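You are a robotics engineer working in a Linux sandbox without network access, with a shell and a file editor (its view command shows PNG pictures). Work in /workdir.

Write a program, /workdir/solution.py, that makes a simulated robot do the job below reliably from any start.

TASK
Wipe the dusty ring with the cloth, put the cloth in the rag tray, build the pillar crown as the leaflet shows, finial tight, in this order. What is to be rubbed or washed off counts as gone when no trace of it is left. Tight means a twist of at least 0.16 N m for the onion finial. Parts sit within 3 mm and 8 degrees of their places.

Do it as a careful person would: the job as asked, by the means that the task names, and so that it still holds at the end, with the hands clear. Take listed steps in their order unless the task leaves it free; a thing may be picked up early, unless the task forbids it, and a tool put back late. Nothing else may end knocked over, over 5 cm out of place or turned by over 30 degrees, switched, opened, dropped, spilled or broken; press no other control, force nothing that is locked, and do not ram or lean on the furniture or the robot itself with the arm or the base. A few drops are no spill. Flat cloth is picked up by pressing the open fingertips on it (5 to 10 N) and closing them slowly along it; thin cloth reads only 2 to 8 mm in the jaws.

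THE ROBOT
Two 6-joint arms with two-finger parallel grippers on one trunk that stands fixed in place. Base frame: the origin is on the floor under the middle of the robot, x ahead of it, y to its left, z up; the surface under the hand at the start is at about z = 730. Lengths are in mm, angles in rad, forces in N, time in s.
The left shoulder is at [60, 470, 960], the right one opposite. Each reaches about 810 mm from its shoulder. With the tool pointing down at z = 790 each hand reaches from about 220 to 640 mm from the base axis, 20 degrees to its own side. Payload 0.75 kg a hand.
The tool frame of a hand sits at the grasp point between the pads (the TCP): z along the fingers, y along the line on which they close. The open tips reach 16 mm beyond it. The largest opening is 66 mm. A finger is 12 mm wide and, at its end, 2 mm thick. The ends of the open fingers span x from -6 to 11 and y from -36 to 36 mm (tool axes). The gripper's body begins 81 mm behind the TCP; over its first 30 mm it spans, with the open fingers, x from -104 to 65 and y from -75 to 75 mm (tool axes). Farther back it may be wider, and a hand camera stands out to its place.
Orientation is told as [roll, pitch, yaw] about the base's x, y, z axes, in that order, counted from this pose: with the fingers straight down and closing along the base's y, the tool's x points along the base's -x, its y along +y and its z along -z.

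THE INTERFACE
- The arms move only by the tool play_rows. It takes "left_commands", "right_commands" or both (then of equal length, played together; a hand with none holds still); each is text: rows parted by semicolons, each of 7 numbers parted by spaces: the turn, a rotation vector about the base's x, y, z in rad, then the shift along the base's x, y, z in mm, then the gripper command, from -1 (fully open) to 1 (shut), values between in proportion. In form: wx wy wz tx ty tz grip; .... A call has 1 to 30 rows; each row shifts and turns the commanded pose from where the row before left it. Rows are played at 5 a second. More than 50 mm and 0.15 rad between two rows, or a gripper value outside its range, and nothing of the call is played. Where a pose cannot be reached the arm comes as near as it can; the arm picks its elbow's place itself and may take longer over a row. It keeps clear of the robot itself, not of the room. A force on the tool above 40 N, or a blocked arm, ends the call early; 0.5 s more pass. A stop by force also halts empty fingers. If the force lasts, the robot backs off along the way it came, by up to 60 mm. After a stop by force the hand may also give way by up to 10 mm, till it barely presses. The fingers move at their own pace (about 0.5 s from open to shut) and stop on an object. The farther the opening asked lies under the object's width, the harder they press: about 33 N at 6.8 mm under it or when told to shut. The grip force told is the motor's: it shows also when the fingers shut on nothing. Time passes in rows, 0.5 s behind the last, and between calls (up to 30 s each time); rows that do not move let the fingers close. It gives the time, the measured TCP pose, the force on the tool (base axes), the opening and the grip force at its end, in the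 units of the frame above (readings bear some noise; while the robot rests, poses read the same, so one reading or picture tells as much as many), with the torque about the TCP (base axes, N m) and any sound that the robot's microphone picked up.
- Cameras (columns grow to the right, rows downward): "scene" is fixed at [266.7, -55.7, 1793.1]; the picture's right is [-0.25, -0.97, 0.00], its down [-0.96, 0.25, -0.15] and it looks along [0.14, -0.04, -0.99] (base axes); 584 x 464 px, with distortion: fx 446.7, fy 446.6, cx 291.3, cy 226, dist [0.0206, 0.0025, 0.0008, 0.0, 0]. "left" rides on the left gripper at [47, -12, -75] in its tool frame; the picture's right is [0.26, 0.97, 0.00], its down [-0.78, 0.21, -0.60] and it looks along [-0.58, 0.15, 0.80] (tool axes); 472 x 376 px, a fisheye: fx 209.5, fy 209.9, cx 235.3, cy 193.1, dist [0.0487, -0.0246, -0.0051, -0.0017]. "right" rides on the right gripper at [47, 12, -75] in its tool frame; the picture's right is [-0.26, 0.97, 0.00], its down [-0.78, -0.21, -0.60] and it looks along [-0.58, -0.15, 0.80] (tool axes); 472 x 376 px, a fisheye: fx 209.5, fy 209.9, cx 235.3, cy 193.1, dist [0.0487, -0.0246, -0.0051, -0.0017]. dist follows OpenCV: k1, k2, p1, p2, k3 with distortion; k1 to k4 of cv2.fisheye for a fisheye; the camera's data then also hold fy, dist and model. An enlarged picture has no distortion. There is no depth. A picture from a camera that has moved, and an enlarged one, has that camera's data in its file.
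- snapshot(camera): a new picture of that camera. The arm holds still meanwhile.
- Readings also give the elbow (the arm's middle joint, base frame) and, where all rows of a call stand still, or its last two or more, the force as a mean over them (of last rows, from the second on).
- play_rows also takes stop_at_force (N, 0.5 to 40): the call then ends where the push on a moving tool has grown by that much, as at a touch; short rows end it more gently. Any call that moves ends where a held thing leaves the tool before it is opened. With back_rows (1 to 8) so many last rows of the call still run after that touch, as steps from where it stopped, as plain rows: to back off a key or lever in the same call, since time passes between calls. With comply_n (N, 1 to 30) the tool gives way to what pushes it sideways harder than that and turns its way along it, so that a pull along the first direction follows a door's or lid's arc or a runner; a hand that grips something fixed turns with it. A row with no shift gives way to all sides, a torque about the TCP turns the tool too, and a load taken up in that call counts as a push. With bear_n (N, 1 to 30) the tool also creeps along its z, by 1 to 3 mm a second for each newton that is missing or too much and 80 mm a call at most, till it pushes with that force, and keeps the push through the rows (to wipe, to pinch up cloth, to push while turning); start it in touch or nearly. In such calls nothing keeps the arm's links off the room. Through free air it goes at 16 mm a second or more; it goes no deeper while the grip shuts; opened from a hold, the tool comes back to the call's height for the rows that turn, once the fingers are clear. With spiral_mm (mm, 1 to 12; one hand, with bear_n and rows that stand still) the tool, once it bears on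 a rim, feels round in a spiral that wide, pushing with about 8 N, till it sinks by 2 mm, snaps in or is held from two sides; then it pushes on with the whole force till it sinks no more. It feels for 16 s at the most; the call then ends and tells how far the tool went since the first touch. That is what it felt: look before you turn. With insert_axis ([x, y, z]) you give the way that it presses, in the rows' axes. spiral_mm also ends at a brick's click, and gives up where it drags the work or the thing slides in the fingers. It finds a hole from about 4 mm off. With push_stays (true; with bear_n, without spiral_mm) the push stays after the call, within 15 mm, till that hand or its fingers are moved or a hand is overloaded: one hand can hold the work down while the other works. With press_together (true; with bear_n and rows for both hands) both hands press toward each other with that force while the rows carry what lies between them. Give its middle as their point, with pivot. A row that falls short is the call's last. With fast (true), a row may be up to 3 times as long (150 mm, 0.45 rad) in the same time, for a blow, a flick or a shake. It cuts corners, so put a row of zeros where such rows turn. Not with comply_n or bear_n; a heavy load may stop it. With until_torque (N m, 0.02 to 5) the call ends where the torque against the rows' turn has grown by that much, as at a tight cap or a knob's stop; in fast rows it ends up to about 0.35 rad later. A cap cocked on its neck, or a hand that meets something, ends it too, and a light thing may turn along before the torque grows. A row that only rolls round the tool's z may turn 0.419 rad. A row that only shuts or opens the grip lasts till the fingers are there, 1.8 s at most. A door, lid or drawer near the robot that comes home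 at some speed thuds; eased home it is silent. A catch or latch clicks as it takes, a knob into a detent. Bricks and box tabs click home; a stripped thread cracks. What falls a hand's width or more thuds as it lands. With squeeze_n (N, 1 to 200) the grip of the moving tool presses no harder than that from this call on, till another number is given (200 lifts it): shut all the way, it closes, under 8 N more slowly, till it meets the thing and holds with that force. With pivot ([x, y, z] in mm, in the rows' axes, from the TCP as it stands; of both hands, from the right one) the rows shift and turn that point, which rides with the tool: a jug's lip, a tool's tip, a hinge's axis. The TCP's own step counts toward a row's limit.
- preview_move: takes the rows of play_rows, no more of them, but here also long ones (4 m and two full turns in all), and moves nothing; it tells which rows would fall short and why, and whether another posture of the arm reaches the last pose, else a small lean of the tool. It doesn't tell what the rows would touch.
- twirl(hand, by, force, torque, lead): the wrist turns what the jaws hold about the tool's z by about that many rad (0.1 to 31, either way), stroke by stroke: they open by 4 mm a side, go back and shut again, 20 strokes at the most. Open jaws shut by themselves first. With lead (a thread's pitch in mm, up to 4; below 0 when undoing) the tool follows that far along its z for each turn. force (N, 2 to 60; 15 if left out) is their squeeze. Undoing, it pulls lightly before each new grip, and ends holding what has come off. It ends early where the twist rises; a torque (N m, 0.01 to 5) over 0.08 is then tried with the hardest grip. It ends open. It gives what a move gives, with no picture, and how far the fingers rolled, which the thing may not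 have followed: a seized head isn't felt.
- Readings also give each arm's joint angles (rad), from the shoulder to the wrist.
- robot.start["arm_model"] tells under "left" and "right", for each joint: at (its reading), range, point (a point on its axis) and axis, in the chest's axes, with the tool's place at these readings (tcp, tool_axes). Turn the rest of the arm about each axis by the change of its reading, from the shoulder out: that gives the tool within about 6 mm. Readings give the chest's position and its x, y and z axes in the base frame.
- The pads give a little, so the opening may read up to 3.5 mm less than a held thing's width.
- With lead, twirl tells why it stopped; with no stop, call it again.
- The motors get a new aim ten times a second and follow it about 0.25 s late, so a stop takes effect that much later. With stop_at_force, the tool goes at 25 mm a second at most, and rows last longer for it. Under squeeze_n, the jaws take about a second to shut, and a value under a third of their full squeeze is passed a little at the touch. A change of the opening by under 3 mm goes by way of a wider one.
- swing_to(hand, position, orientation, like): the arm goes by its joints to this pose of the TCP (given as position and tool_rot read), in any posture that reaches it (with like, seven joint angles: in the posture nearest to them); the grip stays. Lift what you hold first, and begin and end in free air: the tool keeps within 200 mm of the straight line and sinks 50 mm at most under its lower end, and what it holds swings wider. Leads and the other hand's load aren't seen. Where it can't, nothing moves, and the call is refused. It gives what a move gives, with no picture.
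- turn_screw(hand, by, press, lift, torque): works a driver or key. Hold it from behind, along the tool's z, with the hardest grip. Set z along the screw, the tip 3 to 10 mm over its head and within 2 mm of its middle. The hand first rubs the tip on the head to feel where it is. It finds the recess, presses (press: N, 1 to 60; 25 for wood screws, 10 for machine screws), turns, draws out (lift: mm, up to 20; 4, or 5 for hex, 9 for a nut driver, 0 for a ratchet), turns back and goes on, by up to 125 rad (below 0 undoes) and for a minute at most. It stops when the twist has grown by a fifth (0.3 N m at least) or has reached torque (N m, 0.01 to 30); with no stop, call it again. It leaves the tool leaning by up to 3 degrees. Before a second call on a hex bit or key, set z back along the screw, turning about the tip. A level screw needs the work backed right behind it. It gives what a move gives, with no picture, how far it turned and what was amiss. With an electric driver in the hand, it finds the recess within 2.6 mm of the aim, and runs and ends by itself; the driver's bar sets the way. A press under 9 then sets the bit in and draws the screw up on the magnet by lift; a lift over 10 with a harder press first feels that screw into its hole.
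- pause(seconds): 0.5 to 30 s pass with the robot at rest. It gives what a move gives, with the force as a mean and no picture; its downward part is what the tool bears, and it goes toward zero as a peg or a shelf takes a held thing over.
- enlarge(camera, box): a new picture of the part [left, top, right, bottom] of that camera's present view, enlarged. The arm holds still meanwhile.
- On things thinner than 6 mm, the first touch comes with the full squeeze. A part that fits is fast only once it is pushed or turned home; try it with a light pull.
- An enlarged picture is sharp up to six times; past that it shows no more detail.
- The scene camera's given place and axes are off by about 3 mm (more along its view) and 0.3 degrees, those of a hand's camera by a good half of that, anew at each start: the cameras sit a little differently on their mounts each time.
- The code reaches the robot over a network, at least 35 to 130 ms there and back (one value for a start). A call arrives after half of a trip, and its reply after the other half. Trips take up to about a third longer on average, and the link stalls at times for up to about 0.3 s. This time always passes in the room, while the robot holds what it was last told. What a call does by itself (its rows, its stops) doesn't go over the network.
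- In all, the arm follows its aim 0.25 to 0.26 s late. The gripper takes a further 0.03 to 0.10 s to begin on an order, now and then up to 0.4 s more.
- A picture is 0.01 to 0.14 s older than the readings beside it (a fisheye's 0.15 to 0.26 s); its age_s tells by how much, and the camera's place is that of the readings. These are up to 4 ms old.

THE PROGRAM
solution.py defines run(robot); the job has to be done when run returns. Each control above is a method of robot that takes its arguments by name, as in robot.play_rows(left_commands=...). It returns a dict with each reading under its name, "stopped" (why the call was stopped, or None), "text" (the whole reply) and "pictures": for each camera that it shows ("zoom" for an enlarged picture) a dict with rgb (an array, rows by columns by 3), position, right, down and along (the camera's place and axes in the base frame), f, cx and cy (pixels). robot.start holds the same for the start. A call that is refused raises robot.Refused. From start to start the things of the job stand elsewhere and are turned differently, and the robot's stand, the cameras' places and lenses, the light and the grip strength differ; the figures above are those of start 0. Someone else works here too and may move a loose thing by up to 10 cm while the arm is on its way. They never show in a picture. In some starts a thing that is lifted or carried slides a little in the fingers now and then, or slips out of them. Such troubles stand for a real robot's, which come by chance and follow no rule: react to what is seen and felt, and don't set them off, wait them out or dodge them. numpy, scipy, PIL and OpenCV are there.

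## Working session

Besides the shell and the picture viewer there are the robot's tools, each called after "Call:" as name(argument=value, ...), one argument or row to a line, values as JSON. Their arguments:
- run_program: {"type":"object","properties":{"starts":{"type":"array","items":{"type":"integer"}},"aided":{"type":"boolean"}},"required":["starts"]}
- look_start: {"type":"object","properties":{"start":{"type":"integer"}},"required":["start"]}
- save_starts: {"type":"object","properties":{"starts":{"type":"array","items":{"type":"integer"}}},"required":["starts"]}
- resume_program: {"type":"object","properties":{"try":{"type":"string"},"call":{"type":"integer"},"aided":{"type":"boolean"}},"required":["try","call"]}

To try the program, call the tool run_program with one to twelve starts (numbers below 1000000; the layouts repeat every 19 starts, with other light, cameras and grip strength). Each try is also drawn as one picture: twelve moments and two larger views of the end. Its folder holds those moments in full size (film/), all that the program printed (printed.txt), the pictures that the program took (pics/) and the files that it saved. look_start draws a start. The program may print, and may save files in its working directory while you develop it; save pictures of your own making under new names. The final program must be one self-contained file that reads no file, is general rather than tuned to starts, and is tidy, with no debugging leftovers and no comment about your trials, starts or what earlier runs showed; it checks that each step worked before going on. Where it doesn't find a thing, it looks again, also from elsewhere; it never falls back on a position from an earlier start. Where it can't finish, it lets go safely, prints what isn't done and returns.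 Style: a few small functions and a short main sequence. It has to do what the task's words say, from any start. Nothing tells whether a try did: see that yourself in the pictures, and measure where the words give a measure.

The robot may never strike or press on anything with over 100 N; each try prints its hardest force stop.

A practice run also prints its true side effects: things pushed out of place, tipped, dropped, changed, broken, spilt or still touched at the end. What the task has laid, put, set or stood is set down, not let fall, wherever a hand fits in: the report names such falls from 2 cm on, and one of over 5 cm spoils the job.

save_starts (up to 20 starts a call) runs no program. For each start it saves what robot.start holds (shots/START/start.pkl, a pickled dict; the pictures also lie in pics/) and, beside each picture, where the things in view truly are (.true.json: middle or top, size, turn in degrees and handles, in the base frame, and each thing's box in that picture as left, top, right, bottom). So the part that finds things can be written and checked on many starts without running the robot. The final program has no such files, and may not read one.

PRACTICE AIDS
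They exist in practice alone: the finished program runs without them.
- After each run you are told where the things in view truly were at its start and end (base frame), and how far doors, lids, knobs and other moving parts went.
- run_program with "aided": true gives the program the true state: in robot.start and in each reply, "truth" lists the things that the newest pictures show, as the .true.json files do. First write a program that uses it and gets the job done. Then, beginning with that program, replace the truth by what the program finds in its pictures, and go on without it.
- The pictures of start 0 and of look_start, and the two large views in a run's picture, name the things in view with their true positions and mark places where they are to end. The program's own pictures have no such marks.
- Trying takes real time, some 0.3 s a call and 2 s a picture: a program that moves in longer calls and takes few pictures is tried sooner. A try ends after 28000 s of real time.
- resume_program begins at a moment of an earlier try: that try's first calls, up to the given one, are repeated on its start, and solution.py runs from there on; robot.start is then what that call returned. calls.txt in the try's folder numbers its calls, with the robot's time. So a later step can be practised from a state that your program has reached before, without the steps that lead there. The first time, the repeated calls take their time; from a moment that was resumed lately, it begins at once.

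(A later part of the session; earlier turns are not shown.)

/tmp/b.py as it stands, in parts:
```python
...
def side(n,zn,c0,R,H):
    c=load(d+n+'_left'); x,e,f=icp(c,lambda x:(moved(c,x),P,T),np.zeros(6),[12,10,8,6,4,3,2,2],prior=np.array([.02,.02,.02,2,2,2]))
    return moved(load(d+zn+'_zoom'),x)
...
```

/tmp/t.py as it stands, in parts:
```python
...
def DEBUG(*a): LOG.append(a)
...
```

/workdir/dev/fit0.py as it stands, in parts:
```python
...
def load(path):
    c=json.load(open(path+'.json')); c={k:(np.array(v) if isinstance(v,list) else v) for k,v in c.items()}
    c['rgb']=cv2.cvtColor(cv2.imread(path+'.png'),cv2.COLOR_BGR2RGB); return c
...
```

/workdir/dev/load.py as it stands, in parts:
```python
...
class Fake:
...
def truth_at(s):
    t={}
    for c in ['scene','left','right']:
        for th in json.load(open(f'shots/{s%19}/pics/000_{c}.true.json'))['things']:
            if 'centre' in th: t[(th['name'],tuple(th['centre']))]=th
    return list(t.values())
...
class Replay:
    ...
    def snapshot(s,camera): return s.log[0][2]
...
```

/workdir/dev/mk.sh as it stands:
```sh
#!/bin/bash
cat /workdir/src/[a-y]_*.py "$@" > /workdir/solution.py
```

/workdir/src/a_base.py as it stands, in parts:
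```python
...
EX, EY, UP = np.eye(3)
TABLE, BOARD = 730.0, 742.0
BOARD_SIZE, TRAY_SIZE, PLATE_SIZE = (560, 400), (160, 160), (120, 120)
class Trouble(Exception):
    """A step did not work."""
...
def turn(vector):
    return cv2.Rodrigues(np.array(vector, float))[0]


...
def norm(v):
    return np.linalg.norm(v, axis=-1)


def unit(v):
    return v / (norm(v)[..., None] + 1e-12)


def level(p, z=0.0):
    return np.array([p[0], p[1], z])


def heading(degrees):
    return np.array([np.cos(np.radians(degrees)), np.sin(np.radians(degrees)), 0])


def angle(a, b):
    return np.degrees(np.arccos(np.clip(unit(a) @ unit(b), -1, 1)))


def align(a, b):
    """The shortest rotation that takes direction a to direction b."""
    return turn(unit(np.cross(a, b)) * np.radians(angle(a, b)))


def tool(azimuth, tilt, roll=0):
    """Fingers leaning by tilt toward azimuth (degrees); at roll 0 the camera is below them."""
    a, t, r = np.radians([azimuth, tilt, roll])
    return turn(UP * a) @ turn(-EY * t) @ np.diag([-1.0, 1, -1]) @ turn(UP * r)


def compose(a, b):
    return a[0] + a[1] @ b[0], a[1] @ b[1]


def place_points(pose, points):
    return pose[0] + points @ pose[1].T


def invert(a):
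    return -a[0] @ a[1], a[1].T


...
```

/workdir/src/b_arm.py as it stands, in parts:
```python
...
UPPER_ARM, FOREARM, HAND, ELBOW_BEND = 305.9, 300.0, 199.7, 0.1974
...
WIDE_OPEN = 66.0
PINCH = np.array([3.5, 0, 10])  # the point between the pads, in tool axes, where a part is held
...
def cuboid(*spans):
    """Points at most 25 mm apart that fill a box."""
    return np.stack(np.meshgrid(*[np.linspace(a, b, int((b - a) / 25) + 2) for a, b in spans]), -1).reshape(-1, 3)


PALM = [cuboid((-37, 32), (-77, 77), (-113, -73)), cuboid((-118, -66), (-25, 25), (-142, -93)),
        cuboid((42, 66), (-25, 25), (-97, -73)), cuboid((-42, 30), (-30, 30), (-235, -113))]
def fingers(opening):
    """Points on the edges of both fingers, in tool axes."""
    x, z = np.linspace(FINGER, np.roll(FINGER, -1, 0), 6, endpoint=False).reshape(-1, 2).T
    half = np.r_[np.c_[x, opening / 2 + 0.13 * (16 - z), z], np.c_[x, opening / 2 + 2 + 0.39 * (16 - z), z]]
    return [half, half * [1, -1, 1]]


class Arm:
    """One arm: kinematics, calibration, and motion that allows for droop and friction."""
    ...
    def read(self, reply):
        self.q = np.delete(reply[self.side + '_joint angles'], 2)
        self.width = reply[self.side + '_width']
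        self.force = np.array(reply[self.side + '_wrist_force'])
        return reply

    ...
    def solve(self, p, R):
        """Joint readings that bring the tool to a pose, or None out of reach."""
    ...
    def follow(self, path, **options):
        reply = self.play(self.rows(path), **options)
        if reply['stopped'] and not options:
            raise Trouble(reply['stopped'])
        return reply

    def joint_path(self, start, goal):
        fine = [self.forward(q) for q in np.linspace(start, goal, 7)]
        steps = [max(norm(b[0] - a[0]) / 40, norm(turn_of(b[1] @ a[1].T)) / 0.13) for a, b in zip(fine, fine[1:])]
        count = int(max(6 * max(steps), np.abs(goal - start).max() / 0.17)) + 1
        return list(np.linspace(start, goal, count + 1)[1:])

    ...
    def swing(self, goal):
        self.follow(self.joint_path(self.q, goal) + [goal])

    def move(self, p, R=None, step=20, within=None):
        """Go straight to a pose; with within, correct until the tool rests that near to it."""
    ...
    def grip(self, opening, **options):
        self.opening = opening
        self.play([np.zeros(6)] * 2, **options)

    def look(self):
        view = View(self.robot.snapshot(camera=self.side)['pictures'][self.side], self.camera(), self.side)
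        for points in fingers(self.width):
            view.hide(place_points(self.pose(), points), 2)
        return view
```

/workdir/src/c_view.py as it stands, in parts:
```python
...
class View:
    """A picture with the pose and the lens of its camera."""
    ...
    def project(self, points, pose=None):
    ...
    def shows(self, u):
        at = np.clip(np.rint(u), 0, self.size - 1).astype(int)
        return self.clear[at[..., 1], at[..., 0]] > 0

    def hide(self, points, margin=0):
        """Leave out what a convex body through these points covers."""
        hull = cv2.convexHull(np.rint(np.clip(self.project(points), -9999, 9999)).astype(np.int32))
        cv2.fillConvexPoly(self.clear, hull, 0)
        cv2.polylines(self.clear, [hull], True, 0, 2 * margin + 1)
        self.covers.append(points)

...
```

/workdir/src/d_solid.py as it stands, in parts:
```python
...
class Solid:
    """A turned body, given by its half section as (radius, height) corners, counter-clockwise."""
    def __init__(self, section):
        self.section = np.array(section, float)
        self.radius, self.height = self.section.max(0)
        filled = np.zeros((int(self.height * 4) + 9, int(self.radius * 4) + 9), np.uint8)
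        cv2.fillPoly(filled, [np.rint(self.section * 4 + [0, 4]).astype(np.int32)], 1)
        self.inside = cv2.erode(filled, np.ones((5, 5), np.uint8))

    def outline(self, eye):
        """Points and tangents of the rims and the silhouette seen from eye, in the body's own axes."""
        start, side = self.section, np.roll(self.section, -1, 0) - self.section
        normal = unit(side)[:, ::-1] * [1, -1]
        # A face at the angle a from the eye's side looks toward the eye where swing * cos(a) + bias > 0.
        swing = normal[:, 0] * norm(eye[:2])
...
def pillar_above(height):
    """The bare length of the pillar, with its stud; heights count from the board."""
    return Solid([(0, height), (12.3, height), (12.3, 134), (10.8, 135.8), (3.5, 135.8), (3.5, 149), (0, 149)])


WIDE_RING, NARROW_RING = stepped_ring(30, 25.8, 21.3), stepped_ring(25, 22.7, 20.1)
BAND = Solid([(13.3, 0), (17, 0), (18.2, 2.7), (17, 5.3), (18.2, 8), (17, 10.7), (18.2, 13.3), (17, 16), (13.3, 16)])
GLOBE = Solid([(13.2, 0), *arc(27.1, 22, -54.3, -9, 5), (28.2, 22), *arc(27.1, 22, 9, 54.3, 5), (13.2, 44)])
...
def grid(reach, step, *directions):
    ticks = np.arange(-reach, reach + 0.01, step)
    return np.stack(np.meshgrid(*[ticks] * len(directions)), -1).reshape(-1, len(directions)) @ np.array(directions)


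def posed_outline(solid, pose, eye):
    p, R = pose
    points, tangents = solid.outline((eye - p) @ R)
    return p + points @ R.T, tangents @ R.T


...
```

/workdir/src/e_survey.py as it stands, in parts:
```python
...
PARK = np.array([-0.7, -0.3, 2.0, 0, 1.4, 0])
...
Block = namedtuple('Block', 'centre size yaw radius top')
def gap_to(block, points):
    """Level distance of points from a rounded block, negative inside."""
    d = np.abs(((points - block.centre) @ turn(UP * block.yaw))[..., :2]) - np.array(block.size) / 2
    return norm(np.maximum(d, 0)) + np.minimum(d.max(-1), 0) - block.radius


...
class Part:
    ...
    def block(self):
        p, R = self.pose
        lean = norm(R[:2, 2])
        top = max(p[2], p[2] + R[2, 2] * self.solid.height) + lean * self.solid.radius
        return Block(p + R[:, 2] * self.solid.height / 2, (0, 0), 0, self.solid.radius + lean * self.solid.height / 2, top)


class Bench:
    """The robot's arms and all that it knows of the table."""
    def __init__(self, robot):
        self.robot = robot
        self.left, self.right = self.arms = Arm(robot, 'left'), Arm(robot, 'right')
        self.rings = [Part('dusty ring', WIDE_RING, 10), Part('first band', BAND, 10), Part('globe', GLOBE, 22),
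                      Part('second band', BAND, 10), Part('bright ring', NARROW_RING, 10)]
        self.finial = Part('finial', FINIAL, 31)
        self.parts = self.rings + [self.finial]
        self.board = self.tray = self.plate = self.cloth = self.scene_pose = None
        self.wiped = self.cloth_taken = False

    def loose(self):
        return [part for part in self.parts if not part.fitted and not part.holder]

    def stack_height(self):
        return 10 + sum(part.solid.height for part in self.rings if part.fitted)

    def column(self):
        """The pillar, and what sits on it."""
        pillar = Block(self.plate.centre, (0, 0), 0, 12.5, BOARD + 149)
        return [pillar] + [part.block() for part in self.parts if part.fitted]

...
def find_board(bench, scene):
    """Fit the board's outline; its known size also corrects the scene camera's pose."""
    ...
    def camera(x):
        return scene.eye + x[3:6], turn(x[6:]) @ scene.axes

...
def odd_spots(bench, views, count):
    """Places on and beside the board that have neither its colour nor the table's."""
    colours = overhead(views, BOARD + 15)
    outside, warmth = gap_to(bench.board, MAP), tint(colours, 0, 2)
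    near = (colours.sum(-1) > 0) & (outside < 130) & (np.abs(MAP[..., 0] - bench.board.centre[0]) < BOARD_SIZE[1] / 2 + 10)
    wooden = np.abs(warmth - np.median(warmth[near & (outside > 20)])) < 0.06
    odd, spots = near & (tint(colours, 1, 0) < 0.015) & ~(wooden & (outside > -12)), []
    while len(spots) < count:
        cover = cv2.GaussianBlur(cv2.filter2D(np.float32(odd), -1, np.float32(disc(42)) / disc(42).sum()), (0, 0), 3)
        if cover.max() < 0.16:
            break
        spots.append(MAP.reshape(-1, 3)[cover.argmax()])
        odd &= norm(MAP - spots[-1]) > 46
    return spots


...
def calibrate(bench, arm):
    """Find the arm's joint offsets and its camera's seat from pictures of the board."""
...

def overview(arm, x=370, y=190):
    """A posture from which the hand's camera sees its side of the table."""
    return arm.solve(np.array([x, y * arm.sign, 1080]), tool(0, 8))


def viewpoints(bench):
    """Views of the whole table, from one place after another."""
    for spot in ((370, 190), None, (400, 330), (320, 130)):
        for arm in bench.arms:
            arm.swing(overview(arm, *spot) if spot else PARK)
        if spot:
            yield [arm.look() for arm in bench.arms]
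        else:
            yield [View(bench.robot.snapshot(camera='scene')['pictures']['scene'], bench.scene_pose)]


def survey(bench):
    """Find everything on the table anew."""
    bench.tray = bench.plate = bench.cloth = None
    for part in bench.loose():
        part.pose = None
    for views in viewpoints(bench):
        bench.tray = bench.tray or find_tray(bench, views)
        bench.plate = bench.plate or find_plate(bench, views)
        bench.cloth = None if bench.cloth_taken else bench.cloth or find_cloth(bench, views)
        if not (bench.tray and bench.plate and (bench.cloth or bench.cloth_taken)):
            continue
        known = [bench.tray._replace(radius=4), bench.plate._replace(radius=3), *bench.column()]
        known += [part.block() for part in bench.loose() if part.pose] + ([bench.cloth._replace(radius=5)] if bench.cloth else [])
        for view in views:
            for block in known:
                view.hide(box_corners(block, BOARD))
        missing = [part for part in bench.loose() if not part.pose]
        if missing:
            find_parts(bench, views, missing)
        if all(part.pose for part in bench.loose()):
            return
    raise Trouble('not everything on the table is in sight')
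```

View /tmp/a.png

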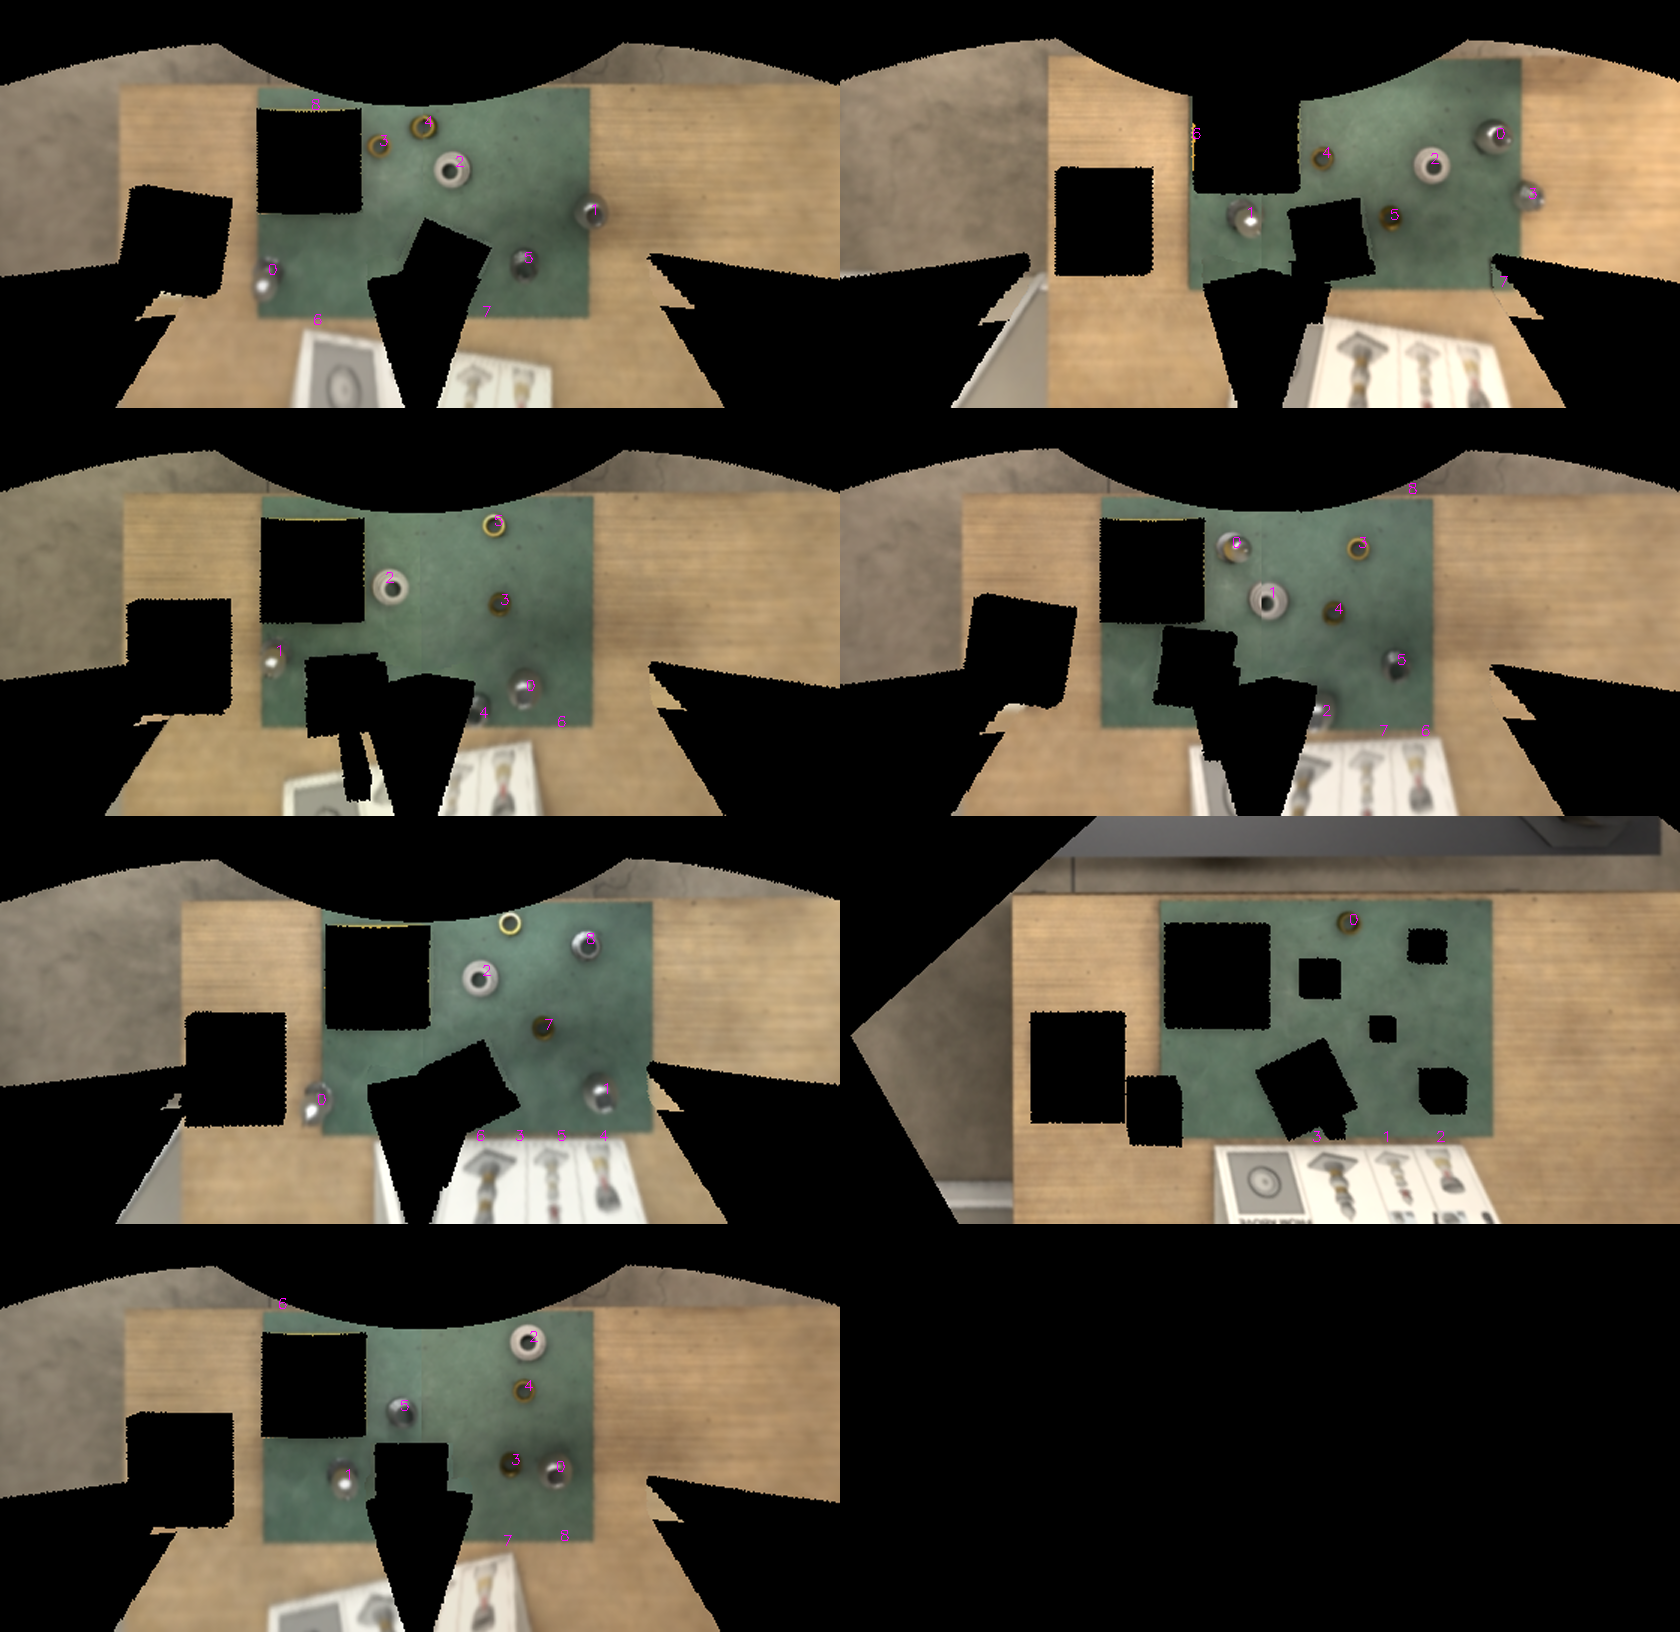

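```bash
cd /workdir; python3 - <<'E'
import re
f='src/e_survey.py'; s=open(f).read()
s=re.sub(r"\n *DEBUG\(.*","",s)
s=s.replace("def overview(arm, x=370, y=190):","def overview(arm, x=380, y=170):").replace("tool(0, 8))","tool(0, 0))")
s=s.replace("""    for spot in ((370, 190), None, (400, 330), (320, 130)):
        for arm in bench.arms:
            arm.swing(overview(arm, *spot) if spot else PARK)
        if spot:
            yield [arm.look() for arm in bench.arms]
""","""    for spot in ((380, 170), None, (440, 330), (320, 130)):
        for arm in bench.arms:
            arm.opening = 0
            arm.swing(overview(arm, *spot) if spot else PARK)
        if spot:
            yield [past_hand(bench, arm) for arm in bench.arms]
""")
s=s.replace("""def viewpoints(bench):""","""def past_hand(bench, arm):
    \"\"\"The hand camera's view without the fingers and what they hold.\"\"\"
    view = arm.look()
    for points in fingers(arm.width) + bench.load(arm):
        view.hide(place_points(arm.pose(), points), 2)
    return view


def viewpoints(bench):""")
s=s.replace("< BOARD_SIZE[1] / 2 + 10)\n    wooden","< BOARD_SIZE[1] / 2 - 4)\n    wooden")
s=s.replace("bench.tray._replace(radius=4)","bench.tray._replace(radius=7)")
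s=s.replace("""    def stack_height(self):""","""    def load(self, arm):
        \"\"\"Points round what a hand holds, in its tool axes.\"\"\"
        cloth = [cuboid((-85, 85), (-35, 35), (0, 70))] * (self.cloth_holder is arm)
        return cloth + [place_points(part.pose, part.solid.hull) for part in self.parts if part.holder is arm]

    def stack_height(self):""")
s=s.replace("self.cloth = self.scene_pose = None","self.cloth = self.cloth_holder = self.scene_pose = None")
open(f,'w').write(s)
f='src/b_arm.py'; s=open(f).read()
old=s[s.index("    def look(self):"):]
s=s.replace(old,'''    def look(self):
        return View(self.robot.snapshot(camera=self.side)['pictures'][self.side], self.camera(), self.side)

    def body(self, q, hand):
        """Points on the hand, given in tool axes, and under the forearm."""
        p, R = self.pose(q)
        elbow = self.shoulder + turn(-UP * self.sign * q[0]) @ turn(EY * (q[1] + ELBOW_BEND)) @ UP * UPPER_ARM
        forearm = np.linspace(p - R[:, 2] * HAND, elbow, 11)[:6, None] + grid(22, 44, EX, EY) - UP * 35
        return np.vstack([place_points((p, R), hand), forearm.reshape(-1, 3)])

''')
open(f,'w').write(s)
f='src/d_solid.py'; s=open(f).read()
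s=s.replace("""        self.inside = cv2.erode(filled, np.ones((5, 5), np.uint8))
""","""        self.inside = cv2.erode(filled, np.ones((5, 5), np.uint8))
        self.hull = np.array([heading(a) * self.radius + UP * z for a in range(0, 360, 30) for z in (0, self.height)])
        self.bore = min(z for r, z in section if r < 13.5)  # the height at which its hole begins

    def upside_down(self):
        return Solid((self.section * [1, -1] + [0, self.height])[::-1])
""")
s=s.replace("BAND = Solid(","FLIPPED_RING = NARROW_RING.upside_down()\nBAND = Solid(")
open(f,'w').write(s)
E
cat > src/f_plan.py <<'E'
# ---------------------------------------------------------------- finding room for the hands

Stance = namedtuple('Stance', 'cost arm hold rotation')
BUILD_TILTS, ANY_TILTS = (45, 41, 50), (0, 20, 35, 50)


def obstacles(bench, skip=None):
    behind = bench.board.centre + EX * (BOARD_SIZE[1] / 2 + 200)
    leaflet = [Block(behind + EX * back, (400, 2000), 0, 0, top) for back, top in ((25, 800), (45, 900), (75, 1000))]
    trunk = Block(np.zeros(3), (400, 1400), 0, 0, 845)
    parts = [part.block() for part in bench.loose() if part.pose and part is not skip]
    return [block for block in (trunk, *leaflet, bench.tray, bench.cloth, bench.plate, *bench.column(), *parts) if block]


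def clearance(blocks, points):
    return min(np.maximum(gap_to(block, points), points[:, 2] - block.top).min() for block in blocks)


def strain(q):
    """How near a posture is to the arm's limits; infinite beyond them."""
    if q is None:
        return np.inf
    span = (UPPER_ARM + FOREARM) * np.cos((q[2] - ELBOW_BEND) / 2)
    if span > 580 or q[2] > 2.9 or not 0.33 < q[4] < 2.1 or abs(q[3]) > 2.5 or abs(q[5]) > 2.9:
        return np.inf
    return (max(span - 510, 0) / 25) ** 2 + (max(0.65 - q[4], 0) / 0.2) ** 2 + (q[3] / 1.1) ** 2 + (q[5] / 2) ** 2


def ideal_hold(part, tilt):
    """A part's pose in the tool's axes when the fingers lean by tilt against its axis."""
    R = tool(0, tilt).T
    return (PINCH if tilt else UP * 4) - R[:, 2] * part.pinch, R


def opening_for(part):
    return min(2 * part.solid.radius + 18, WIDE_OPEN)


def aim(stance, pose):
    """The tool's pose, turned about as in a stance, with which the held part has that pose."""
    R = align(stance.rotation @ stance.hold[1][:, 2], pose[1][:, 2]) @ stance.rotation
    return pose[0] - R @ stance.hold[0], R


def best_stance(bench, arm, pose, holds, opening, blocks, rise=50, yaws=range(0, 360, 10)):
    """The easiest way for a hand to be at a part that has this pose, and to rise from there."""
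    best, hand = Stance(np.inf, arm, None, None), np.vstack(fingers(opening) + PALM)
    for rank, hold in enumerate(holds):
        for yaw in np.radians(yaws):
            p, R = compose((pose[0], pose[1] @ turn(UP * yaw)), invert(hold))
            q = arm.solve(p, R)
            cost = 0.3 * rank + max(strain(q), strain(arm.solve(p + pose[1][:, 2] * rise, R)))
            if cost < best.cost:
                points = arm.body(q, hand)
                room = clearance(blocks, points)
                if room > 5 and clearance([bench.board], points) > 0 and points[:, 2].min() > TABLE:
                    best = min(best, Stance(cost + (max(20 - room, 0) / 6) ** 2, arm, hold, R), key=lambda s: s.cost)
    return best


def grasp_for(bench, arm, part, tilts, pose=None):
    holds = [ideal_hold(part, tilt) for tilt in tilts]
    return best_stance(bench, arm, pose or part.pose, holds, opening_for(part), obstacles(bench, part))


def travel(bench, arm, goal):
    """Take an arm to a posture, arching over whatever stands between."""
    if goal is None:
        raise Trouble('out of reach of the %s hand' % arm.side)
    blocks = obstacles(bench) + [bench.board._replace(radius=300)]
    hand = np.vstack(fingers(max(arm.opening, arm.width)) + PALM + bench.load(arm))

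    def room(path):
        return np.array([clearance(blocks, arm.body(q, hand)) for q in path])

    def shortfall(path):
        gone = np.cumsum(norm(np.diff([arm.pose(q)[0] for q in [arm.q, *path]], axis=0)))
        ends = room([arm.q, goal]) - 2
        needed = np.minimum(25, np.minimum(ends[0] + 0.2 * gone, ends[1] + 0.2 * (gone[-1] - gone)))
        return max(0, (needed - room(path)).max())

    def route(lift, step=1):
        stops = [arm.q, *(raised(arm, q, lift) for q in (arm.q, goal)), goal]
        return [q for a, b in zip(stops, stops[1:]) if norm(a - b) > 1e-3 for q in arm.joint_path(a, b, step)] or [goal]

    arm.follow(route(min((0, 840, 880, 920, 960, 1000, 1050), key=lambda lift: shortfall(route(lift, 0.4)))))


def raised(arm, q, height):
    """A posture with the tool above its place at q, at least at that height, drawn in where the arm is too short."""
    p, R = arm.pose(q)
    if p[2] >= height:
        return q
    inward = unit(level(arm.shoulder - p))
    postures = [arm.solve(level(p, height) + inward * d, R) for d in (0, 15, 30, 50, -30)]
    return next((found for found in postures if strain(found) < max(strain(q) + 1, 6)), q - np.eye(6)[1] * (height - p[2]) / 500)


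def take_turn(bench, arm):
    """Clear the way for one arm by parking the other."""
    for other in bench.arms:
        if other is not arm and np.abs(other.q - PARK).max() > 0.1:
            travel(bench, other, PARK)

E
python3 - <<'E'
f='/workdir/src/b_arm.py'; s=open(f).read()
s=s.replace("def joint_path(self, start, goal):","def joint_path(self, start, goal, step=1):")
s=s.replace("np.abs(goal - start).max() / 0.17)) + 1","np.abs(goal - start).max() / 0.17) / step) + 1")
open(f,'w').write(s)
E
cat > src/g_handle.py <<'E'
# ---------------------------------------------------------------- picking and placing

def upright(place, z=BOARD):
    return level(place, z), np.eye(3)


def along(pose, distance):
    """A pose shifted along its own z."""
    return pose[0] + pose[1][:, 2] * distance, pose[1]


def sight(view, name, solid, pose, reach, lean=0.01):
    """The exact pose of something that is expected within reach of a pose."""
    guesses = [(pose[0] + UP * dz, pose[1]) for dz in (0, -3, 3)[:1 + 2 * (reach > 5)]]
    found = locate(view, solid, guesses, grid(reach, 0.7, EX, EY), [2, 2, 2, lean, lean, lean])
    if found.quality < 0.2:
        raise Trouble('the %s is not where it was' % name)
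    return found.pose


def check_hold(part, view, reach=6):
    """See how a part now sits between the fingers."""
    arm = part.holder
    p, R = compose(arm.pose(), part.pose)
    axes, pinch = arm.pose()[1], p + R[:, 2] * part.pinch
    swings = [turn(axes[:, 1] * a) for a in np.array([0, -0.02, 0.02]) * reach]
    found = locate(view, part.solid, [(pinch + S @ (p - pinch), S @ R) for S in swings],
                   grid(reach, 0.7, axes[:, 0], axes[:, 2]), [2, 1.5, 2, 0.02, 0.1, 0.02], axes)
    if found.quality < 0.2 or arm.width < 25:
        raise Trouble('the %s has slipped' % part.name)
    part.pose = compose(invert(arm.pose()), found.pose)


def close_on(part, stance, rise):
    """From above a part: look, go down round it and close the fingers."""
    arm, lean = stance.arm, 0.01 if part.pose[1][2, 2] > 0.99 else 0.06
    pose = sight(arm.look(), part.name, part.solid, part.pose, 16, lean)
    arm.move(*aim(stance, along(pose, rise - 8)), within=1.5)
    arm.move(*aim(stance, pose), step=8, within=1.5)
    part.pose = pose
    arm.grip(0)
    if not 1.4 * part.solid.radius < arm.width < 2 * part.solid.radius + 3:
        raise Trouble('the fingers did not close on the %s' % part.name)
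    part.pose, part.holder = compose(invert(arm.pose()), pose), arm


def pick(bench, part, stance):
    arm, rise = stance.arm, part.solid.height + 22
    take_turn(bench, arm)
    arm.opening = opening_for(part)
    travel(bench, arm, arm.solve(*aim(stance, along(part.pose, rise))))
    close_on(part, stance, rise)
    arm.move(arm.pose()[0] + UP * 25, step=10)
    check_hold(part, arm.look())


def let_go(part, pose, rise):
    arm = part.holder
    arm.grip(opening_for(part))
    part.pose, part.holder = pose, None
    arm.move(arm.pose()[0] + UP * rise, step=12)


def set_down(bench, part, place):
    arm, pose = part.holder, upright(place)
    stance = best_stance(bench, arm, pose, [part.pose], opening_for(part), obstacles(bench))
    if stance.hold is None:
        raise Trouble('no room to set the %s down' % part.name)
    travel(bench, arm, arm.solve(*aim(stance, along(pose, 25))))
    check_hold(part, arm.look())
    stance = stance._replace(hold=part.pose)
    arm.move(*aim(stance, along(pose, -1)), step=6)
    let_go(part, pose, part.solid.height + 20)


def free_places(bench, part, avoid=()):
    """Places on the board with room for a part, the roomiest first."""
    places = bench.board.centre + grid(280, 20, EX, EY)
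    room = np.min([gap_to(block, places) for block in [*obstacles(bench, part), *avoid]], 0) - part.solid.radius
    fits = (room > 20) & (gap_to(bench.board, places) < -part.solid.radius - 12)
    return places[fits][np.argsort(-room[fits])]


def relay(bench, part, taker, tilts, avoid=()):
    """Carry a part to the place from which taker can best pick it up with one of these tilts."""
    grasps = [grasp_for(bench, arm, part, [tilt]) for arm in bench.arms for tilt in ANY_TILTS]
    places = [(grasp_for(bench, taker, part, tilts[:1], upright(place)).cost, place) for place in free_places(bench, part, avoid)[::2]]
    best = np.inf, None, None
    for later, place in sorted(places, key=lambda p: p[0]):
        for grasp in grasps:
            if later + grasp.cost < best[0]:
                drop = best_stance(bench, grasp.arm, upright(place), [grasp.hold], opening_for(part), obstacles(bench, part))
                best = min(best, (later + grasp.cost + drop.cost, grasp, place), key=lambda plan: plan[0])
    if best[1] is None:
        raise Trouble('the %s is out of reach' % part.name)
    pick(bench, part, best[1])
    set_down(bench, part, best[2])


def fetch(bench, part, arm, tilts):
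    """Get a part into a hand, by way of another place if need be."""
    if grasp_for(bench, arm, part, tilts).cost > 9:
        relay(bench, part, arm, tilts)
    stance = grasp_for(bench, arm, part, tilts)
    if stance.hold is None:
        raise Trouble('no room to grasp the %s' % part.name)
    pick(bench, part, stance)

E
cat > src/h_build.py <<'E'
# ---------------------------------------------------------------- building

PILLAR_TOP, STUD_TOP = 136, 149


def sight_pillar(bench, view, foot, reach):
    return sight(view, 'pillar', pillar_above(bench.stack_height()), foot, reach, 0.005)


def centre_over_pillar(bench, part, stance, heights):
    """Bring the held part in line with the pillar, looking at both from each height; returns the pillar's foot."""
    arm, foot, reach = part.holder, upright(bench.plate.centre), 14
    for height in heights:
        view = arm.look()
        check_hold(part, view, 3 if reach < 5 else 6)
        view.hide(place_points(compose(arm.pose(), part.pose), part.solid.hull))
        foot, reach, stance = sight_pillar(bench, view, foot, reach), 2, stance._replace(hold=part.pose)
        p, R = aim(stance, along(foot, height))
        if norm(arm.pose()[0] - p) < 0.7:
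            break
        arm.move(p, R, step=8, within=0.5)
    bench.plate = bench.plate._replace(centre=level(foot[0]))
    return foot, stance


def thread(bench, part):
    """Lower the held part over the pillar to its seat."""
    arm, seat = part.holder, bench.stack_height()
    blocks = [block for block in obstacles(bench) if norm(level(block.centre - bench.plate.centre)) > 5]
    stance = best_stance(bench, arm, upright(bench.plate.centre, BOARD + seat), [part.pose], opening_for(part), blocks, STUD_TOP + 15 - seat)
    if stance.hold is None:
        raise Trouble('the pillar is out of reach')
    travel(bench, arm, arm.solve(*aim(stance, upright(bench.plate.centre, BOARD + STUD_TOP + 15))))
    foot, stance = centre_over_pillar(bench, part, stance, [PILLAR_TOP + 5] * 3)
    for height, step in ((PILLAR_TOP - part.solid.bore - 12, 4), (seat + 1.5, 7)):
        p, R = aim(stance, along(foot, max(height, seat + 1.5)))
        arm.move(p, R, step)
        if arm.pose()[0][2] > p[2] + 5:
            raise Trouble('the %s does not go down the pillar' % part.name)
    let_go(part, along(foot, seat), part.solid.height + 15)
    part.fitted = True

E
cat > dev/harness.py <<'E'
# ---- dev harness
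import pickle,time,os,traceback
np.set_printoptions(precision=1,suppress=True,linewidth=200)
class Rec:
    def __init__(s,r): s.r=r; s.start=r.start; s.log=[]; s.t=0; s.truth=[]
    def __getattr__(s,n):
        def f(**k):
            o=getattr(s.r,n)(**k)
            s.log.append((n,k,o)); s.t=o.get('t',s.t)
            if o.get('truth') and 'pictures' in o and o['pictures']: s.truth=o['truth']
            if o.get('stopped'): say('STOP',o['stopped'])
            if n in('twirl',): say(o['text'][:400])
            return o
        return f
RB=[None]; DEPTH=[0]; T0=time.time()
def say(*a):
    open('log.txt','a').write('%4d %5.0f '%(len(RB[0].log),RB[0].t)+'  '*DEPTH[0]+' '.join(str(x) for x in a)+'\n')
def _overlay(view,solid,pose,tag):
    im=cv2.resize(view.rgb[...,::-1].astype(np.uint8),None,fx=2,fy=2,interpolation=cv2.INTER_CUBIC)
    for u in view.project(posed_outline(solid,pose,view.eye)[0]):
        if view.shows(u): cv2.circle(im,(int(round(u[0]*2+.5)),int(round(u[1]*2+.5))),1,(255,0,255),-1)
    cv2.imwrite('ov_%03d_%s.jpg'%(len(RB[0].log),tag),im)
_locate=locate
def locate(view,solid,guesses,*a,**k):
    r=_locate(view,solid,guesses,*a,**k)
    if view.fisheye or k.get('tries',3)!=2:
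        tag='r%dh%d'%(solid.radius,solid.height)
        ax=r.pose[1][:,2]
        say('fit',tag,'q%.2f'%r.quality,r.pose[0],'moved',r.pose[0]-guesses[0][0],'lean',np.degrees(ax[:2])); _overlay(view,solid,r.pose,tag)
    return r
def _wrap(name):
    g=globals()[name]
    def f(*a,**k):
        say(name,*[getattr(x,'name',None) or getattr(x,'side',None) or ('cost %.1f %s tilt %.0f az %.0f'%(x.cost,x.arm.side,angle(x.rotation[:,2],-UP),np.degrees(np.arctan2(-x.rotation[1,0],-x.rotation[0,0]))) if isinstance(x,Stance) else x if isinstance(x,(np.ndarray,int,float)) else '') for x in a[1:]]); DEPTH[0]+=1
        try: return g(*a,**k)
        except Trouble as e: say('TROUBLE',e); raise
        finally: DEPTH[0]-=1
    globals()[name]=f
for _n in 'survey calibrate pick set_down relay thread slide_plate wipe pick_cloth stow_cloth flip screw recover'.split():
    if _n in globals(): _wrap(_n)
_move=Arm.move
def _mv(self,p,R=None,step=20,within=None):
    n=len(RB[0].log); _move(self,p,R,step,within); say('move',self.side[0],p,'err',self.pose()[0]-p,'calls',len(RB[0].log)-n,'F',self.force,'w',self.width)
Arm.move=_mv
def dev(robot,main):
    RB[0]=robot=Rec(robot)
    try: main(robot)
    except Trouble as e: print('TROUBLE',e)
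    except Exception: traceback.print_exc()
    finally: pickle.dump((robot.start,robot.log),open('rec.pkl','wb')); say('end; real %.0f s'%(time.time()-T0))
def begin(robot):
    b=Bench(robot); find_board(b,View(robot.start['pictures']['scene'])); b.right.swing(PARK)
    for a in b.arms: calibrate(b,a)
    survey(b); return b
E
cat > dev/z4.py <<'E'
def main(robot):
    b=begin(robot)
    for part in b.rings:
        fetch(b,part,b.left,BUILD_TILTS); thread(b,part)
    travel(b,b.left,PARK)
def run(robot): dev(robot,main)
E
cat > /tmp/t5.py <<'E'
exec(open('/workdir/dev/load.py').read())
import time
def true_bench(s):
    b=Bench(Fake(s)); T=truth_at(s); g=lambda n:[t for t in T if n in t['name']]
    B={}
    for k in [s]+[x for x in range(300,360) if x%19==s]:
        for c in ['scene','left','right']:
            for th in json.load(open(f'shots/{k}/pics/000_{c}.true.json'))['things']:
                if 'centre' in th: B.setdefault(th['name'],{})[tuple(th['centre'])]=th
    g=lambda n:[t for k in B if n in k for t in B[k].values()]
    yaw=lambda t:np.radians(t.get('turn',t.get('yaw_deg',t.get('turn_deg',0))))
    t=g('board')[0]; b.board=Block(level(t['centre']),BOARD_SIZE,np.pi/2,0,BOARD)
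    t=g('tray')[0]; b.tray=Block(level(t['centre']),TRAY_SIZE,yaw(t),0,767)
    t=g('plate')[0]; b.plate=Block(level(t['centre']),PLATE_SIZE,yaw(t),0,752)
    t=g('cloth')[0]; b.cloth=Block(level(t['centre']),(170,170),0,0,770)
    for p,t in zip(b.parts,[g('dusty')[0],g('band')[0],g('globe')[0],g('band')[-1],g('bright')[0],g('finial')[0]]): p.pose=upright(t['centre'])
    return b
if __name__=='__main__':
  print(truth_at(0)[0])
  for s in range(19):
    b=true_bench(s); o=[]; t0=time.time()
    for p in b.rings:
        st=grasp_for(b,b.left,p,BUILD_TILTS); o.append('%4.1f'%st.cost)
        if p is b.rings[4]: o.append('R%4.1f'%grasp_for(b,b.right,p,BUILD_TILTS).cost)
        seat=b.stack_height()
        blocks = [block for block in obstacles(b,p) if norm(level(block.centre - b.plate.centre)) > 5]
        st=best_stance(b,b.left,upright(b.plate.centre,BOARD+seat),[st.hold or ideal_hold(p,45)],opening_for(p),blocks,164-seat); o.append('(%4.1f)'%st.cost)
        p.fitted=True; p.pose=upright(b.plate.centre,BOARD+seat)
    print(s,round(norm(level(b.plate.centre-b.left.shoulder))),*o,'fin R %.1f'%grasp_for(b,b.right,b.finial,ANY_TILTS).cost,round(time.time()-t0,1))
E
python3 /tmp/t5.py
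```

```text
{'name': 'cloth', 'centre': [552.0, -411.0, 741.0], 'corners': [[483.0, -486.0, 733.0], [593.0, -477.0, 736.0], [613.0, -352.0, 731.0], [476.0, -330.0, 731.0]], 'top_z': 769.0, 'box': [167, 178, 210, 236]}
0 666  1.8 ( 3.5)  2.9 ( 3.0)  1.8 ( 2.4)  1.8 ( 2.0)  1.8 R inf ( 1.8) fin R 0.3 0.5
1 661  3.7 ( 3.0)  5.3 ( 2.5)  1.8 ( 2.2)  1.8 ( 1.8)  1.8 R inf ( 1.6) fin R 1.9 0.8
2 587  1.9 ( 1.8)  2.1 ( 1.4)  2.1 ( 1.5)  1.8 ( 1.4)  1.9 R inf ( 1.4) fin R 1.5 0.6
3 807  2.0 ( inf)  1.9 ( inf)  1.8 ( inf)  1.8 ( inf)  4.7 R inf ( inf) fin R 0.5 0.4
4 590  1.9 ( 1.8)  5.8 ( 1.4)  1.8 ( 1.5)  1.9 ( 1.4)  2.1 R inf ( 1.3) fin R 1.6 0.7
5 573  2.4 ( 1.8)  4.3 ( 1.4)  1.8 ( 1.6)  1.8 ( 1.5)  2.0 R inf ( 1.4) fin R 6.6 1.0
6 659  1.8 ( 2.9)  2.1 ( 2.8)  1.8 ( 2.2)  1.8 ( 1.7)  1.8 R 6.7 ( 1.5) fin R 1.8 0.6
7 762  2.4 ( inf)  1.9 ( inf)  3.3 ( inf)  1.8 ( inf)  1.8 R inf ( inf) fin R 0.1 0.4
8 597  1.9 ( 1.8)  2.1 ( 1.3)  2.0 ( 1.5)  2.0 ( 1.4)  1.8 R inf ( 1.3) fin R 0.7 0.6
9 749  2.2 ( inf)  2.0 ( inf)  1.8 ( inf)  1.9 ( inf)  1.8 R 3.0 ( inf) fin R 0.5 0.5
10 741  2.2 ( inf)  1.9 ( inf)  1.8 ( inf)  1.9 ( inf)  1.8 R10.2 ( inf) fin R 0.5 0.6
11 701  1.9 ( 7.6)  2.5 ( 7.6)  1.8 ( 5.6)  1.8 ( 5.1)  1.8 R 6.8 ( 5.1) fin R 1.6 0.6
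12 652  2.0 ( 2.5)  1.8 ( 2.1)  1.8 ( 2.1)  1.8 ( 1.5)  1.8 R inf ( 1.3) fin R 1.6 0.6
13 628  2.3 ( 1.6)  5.4 ( 1.7)  1.8 ( 1.4)  1.8 ( 1.1)  2.1 R inf ( 1.0) fin R 3.3 0.7
14 526  2.0 ( 1.9)  2.6 ( 1.6)  1.9 ( 1.7)  2.1 ( 1.6)  1.8 R inf ( 1.5) fin R inf 0.6
15 654  2.3 ( 2.5)  1.9 ( 2.2)  1.8 ( 2.0)  1.8 ( 1.5)  2.0 R inf ( 1.4) fin R 4.1 0.6
16 695  1.9 ( 5.8)  2.3 ( 5.1)  1.8 ( 4.6)  1.8 ( 4.1)  1.9 R 2.4 ( 6.3) fin R 0.6 0.6
17 650  2.0 ( 2.6)  1.8 ( 2.1)  1.8 ( 1.8)  1.8 ( 1.4)  1.9 R 7.9 ( 1.2) fin R 2.5 0.6
18 593  2.0 ( 1.8)  1.8 ( 1.4)  1.8 ( 1.5)  1.9 ( 1.4)  3.5 R inf ( 1.3) fin R 2.0 0.6
```

```bash
cd /workdir
cp /tmp/t5.py dev/truebench.py; dev/mk.sh dev/harness.py dev/z4.py; python3 -c "exec(open('solution.py').read())"
```

```text
(no output)
```

Call:
run_program(
  starts=[190,192,194],
)

```text
start 190: the program ran to its end; ended at 211 s after 130 calls; force stops 0; side effects: crown vase is still touched; crown vase does not stay where it was left; picture: runs/025_start190/film.png
truly, at the start (base frame, mm): cloth middle [552.0, -411.0, 741.0]; dusty ring middle [403.0, 56.0, 754.0], turned -9.0 degrees; rag tray top [383.0, -180.0, 746.0], turned -90.0 degrees; pillar plate middle [568.0, 40.0, 816.0], turned -23.0 degrees; brass band middle [362.0, -63.0, 750.0], turned -113.0 degrees; ribbed globe middle [467.0, 287.0, 764.0], turned -10.0 degrees; brass band middle [330.0, 9.0, 750.0], turned 115.0 degrees; bright ring middle [565.0, 178.0, 754.0], turned 52.0 degrees; onion finial middle [582.0, -251.0, 775.0], turned 90.0 degrees; rag tray middle [383.0, -180.0, 754.0], turned -90.0 degrees; green job board middle [463.0, 10.0, 736.0], turned -90.0 degrees
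truly, at the end (base frame, mm): cloth middle [552.0, -411.0, 741.0]; dusty ring middle [569.0, 39.0, 766.0], turned 81.0 degrees; rag tray top [383.0, -180.0, 746.0], turned -90.0 degrees; pillar plate middle [569.0, 39.0, 816.0], turned -23.0 degrees; brass band middle [569.0, 39.0, 786.0], turned -82.0 degrees; ribbed globe middle [569.0, 39.0, 898.0], turned 61.0 degrees; brass band middle [330.0, 9.0, 750.0], turned 115.0 degrees; bright ring middle [565.0, 178.0, 754.0], turned 52.0 degrees; onion finial middle [582.0, -251.0, 775.0], turned 90.0 degrees; green job board middle [463.0, 10.0, 736.0], turned -90.0 degrees; leaflet middle [816.0, 2.0, 863.0], turned -100.0 degrees; rag tray middle [383.0, -180.0, 754.0], turned -90.0 degrees
TROUBLE the globe does not go down the pillar

start 192: the program ran to its end; ended at 109 s after 49 calls; force stops 1, the hardest at 41 N; side effects: crown board is still touched; picture: runs/025_start192/film.png
truly, at the start (base frame, mm): cloth middle [502.0, -261.0, 741.0]; dusty ring middle [395.0, 283.0, 754.0], turned 12.0 degrees; rag tray top [333.0, -30.0, 746.0], turned -90.0 degrees; pillar plate middle [525.0, 112.0, 816.0], turned 100.0 degrees; brass band middle [383.0, 99.0, 750.0], turned 84.0 degrees; ribbed globe middle [345.0, 380.0, 764.0], turned 90.0 degrees; brass band middle [484.0, 214.0, 750.0], turned -87.0 degrees; bright ring middle [448.0, 449.0, 751.0], turned 141.0 degrees; onion finial middle [481.0, -30.0, 775.0], turned 111.0 degrees; rag tray middle [333.0, -30.0, 754.0], turned -90.0 degrees; green job board middle [413.0, 160.0, 736.0], turned -90.0 degrees
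truly, at the end (base frame, mm): cloth middle [502.0, -261.0, 741.0]; dusty ring middle [395.0, 283.0, 754.0], turned 12.0 degrees; rag tray top [333.0, -30.0, 746.0], turned -90.0 degrees; pillar plate middle [525.0, 112.0, 816.0], turned 100.0 degrees; brass band middle [383.0, 99.0, 750.0], turned 84.0 degrees; ribbed globe middle [345.0, 380.0, 764.0], turned 90.0 degrees; brass band middle [484.0, 214.0, 750.0], turned -87.0 degrees; bright ring middle [448.0, 449.0, 751.0], turned 141.0 degrees; onion finial middle [481.0, -30.0, 775.0], turned 111.0 degrees; green job board middle [413.0, 160.0, 736.0], turned -90.0 degrees; rag tray middle [333.0, -30.0, 754.0], turned -90.0 degrees; leaflet middle [775.0, 173.0, 863.0], turned -100.0 degrees
TROUBLE stopped in row 1 (left hand): the force on the tool passed its limit at 41 N (the readings are from after the stop); the commanded pose is now the measured one

start 194: the program ran to its end; ended at 140 s after 73 calls; force stops 1, the hardest at 40 N; side effects: crown plate is still touched; crown ring low is still touched; picture: runs/025_start194/film.png
truly, at the start (base frame, mm): cloth middle [502.0, -311.0, 741.0]; dusty ring middle [431.0, 264.0, 754.0], turned -17.0 degrees; rag tray top [333.0, -80.0, 746.0], turned -90.0 degrees; pillar plate middle [503.0, 80.0, 816.0], turned -90.0 degrees; brass band middle [400.0, 136.0, 750.0], turned 57.0 degrees; ribbed globe middle [327.0, 145.0, 764.0], turned -154.0 degrees; brass band middle [561.0, 302.0, 750.0], turned 165.0 degrees; bright ring middle [347.0, 318.0, 754.0], turned -165.0 degrees; onion finial middle [563.0, -113.0, 775.0], turned -12.0 degrees; rag tray middle [333.0, -80.0, 754.0], turned -90.0 degrees; green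 job board middle [413.0, 110.0, 736.0], turned -90.0 degrees
truly, at the end (base frame, mm): cloth middle [502.0, -311.0, 741.0]; dusty ring middle [506.0, 78.0, 766.0], turned 112.0 degrees; rag tray top [333.0, -80.0, 746.0], turned -90.0 degrees; pillar plate middle [505.0, 79.0, 816.0], turned -90.0 degrees; brass band middle [400.0, 136.0, 750.0], turned 57.0 degrees; ribbed globe middle [327.0, 145.0, 764.0], turned -154.0 degrees; brass band middle [561.0, 302.0, 750.0], turned 165.0 degrees; bright ring middle [347.0, 318.0, 754.0], turned -165.0 degrees; onion finial middle [563.0, -113.0, 775.0], turned -12.0 degrees; green job board middle [413.0, 110.0, 736.0], turned -90.0 degrees; rag tray middle [333.0, -80.0, 754.0], turned -90.0 degrees; leaflet middle [766.0, 132.0, 863.0], turned -92.0 degrees
TROUBLE the dusty ring does not go down the pillar
```

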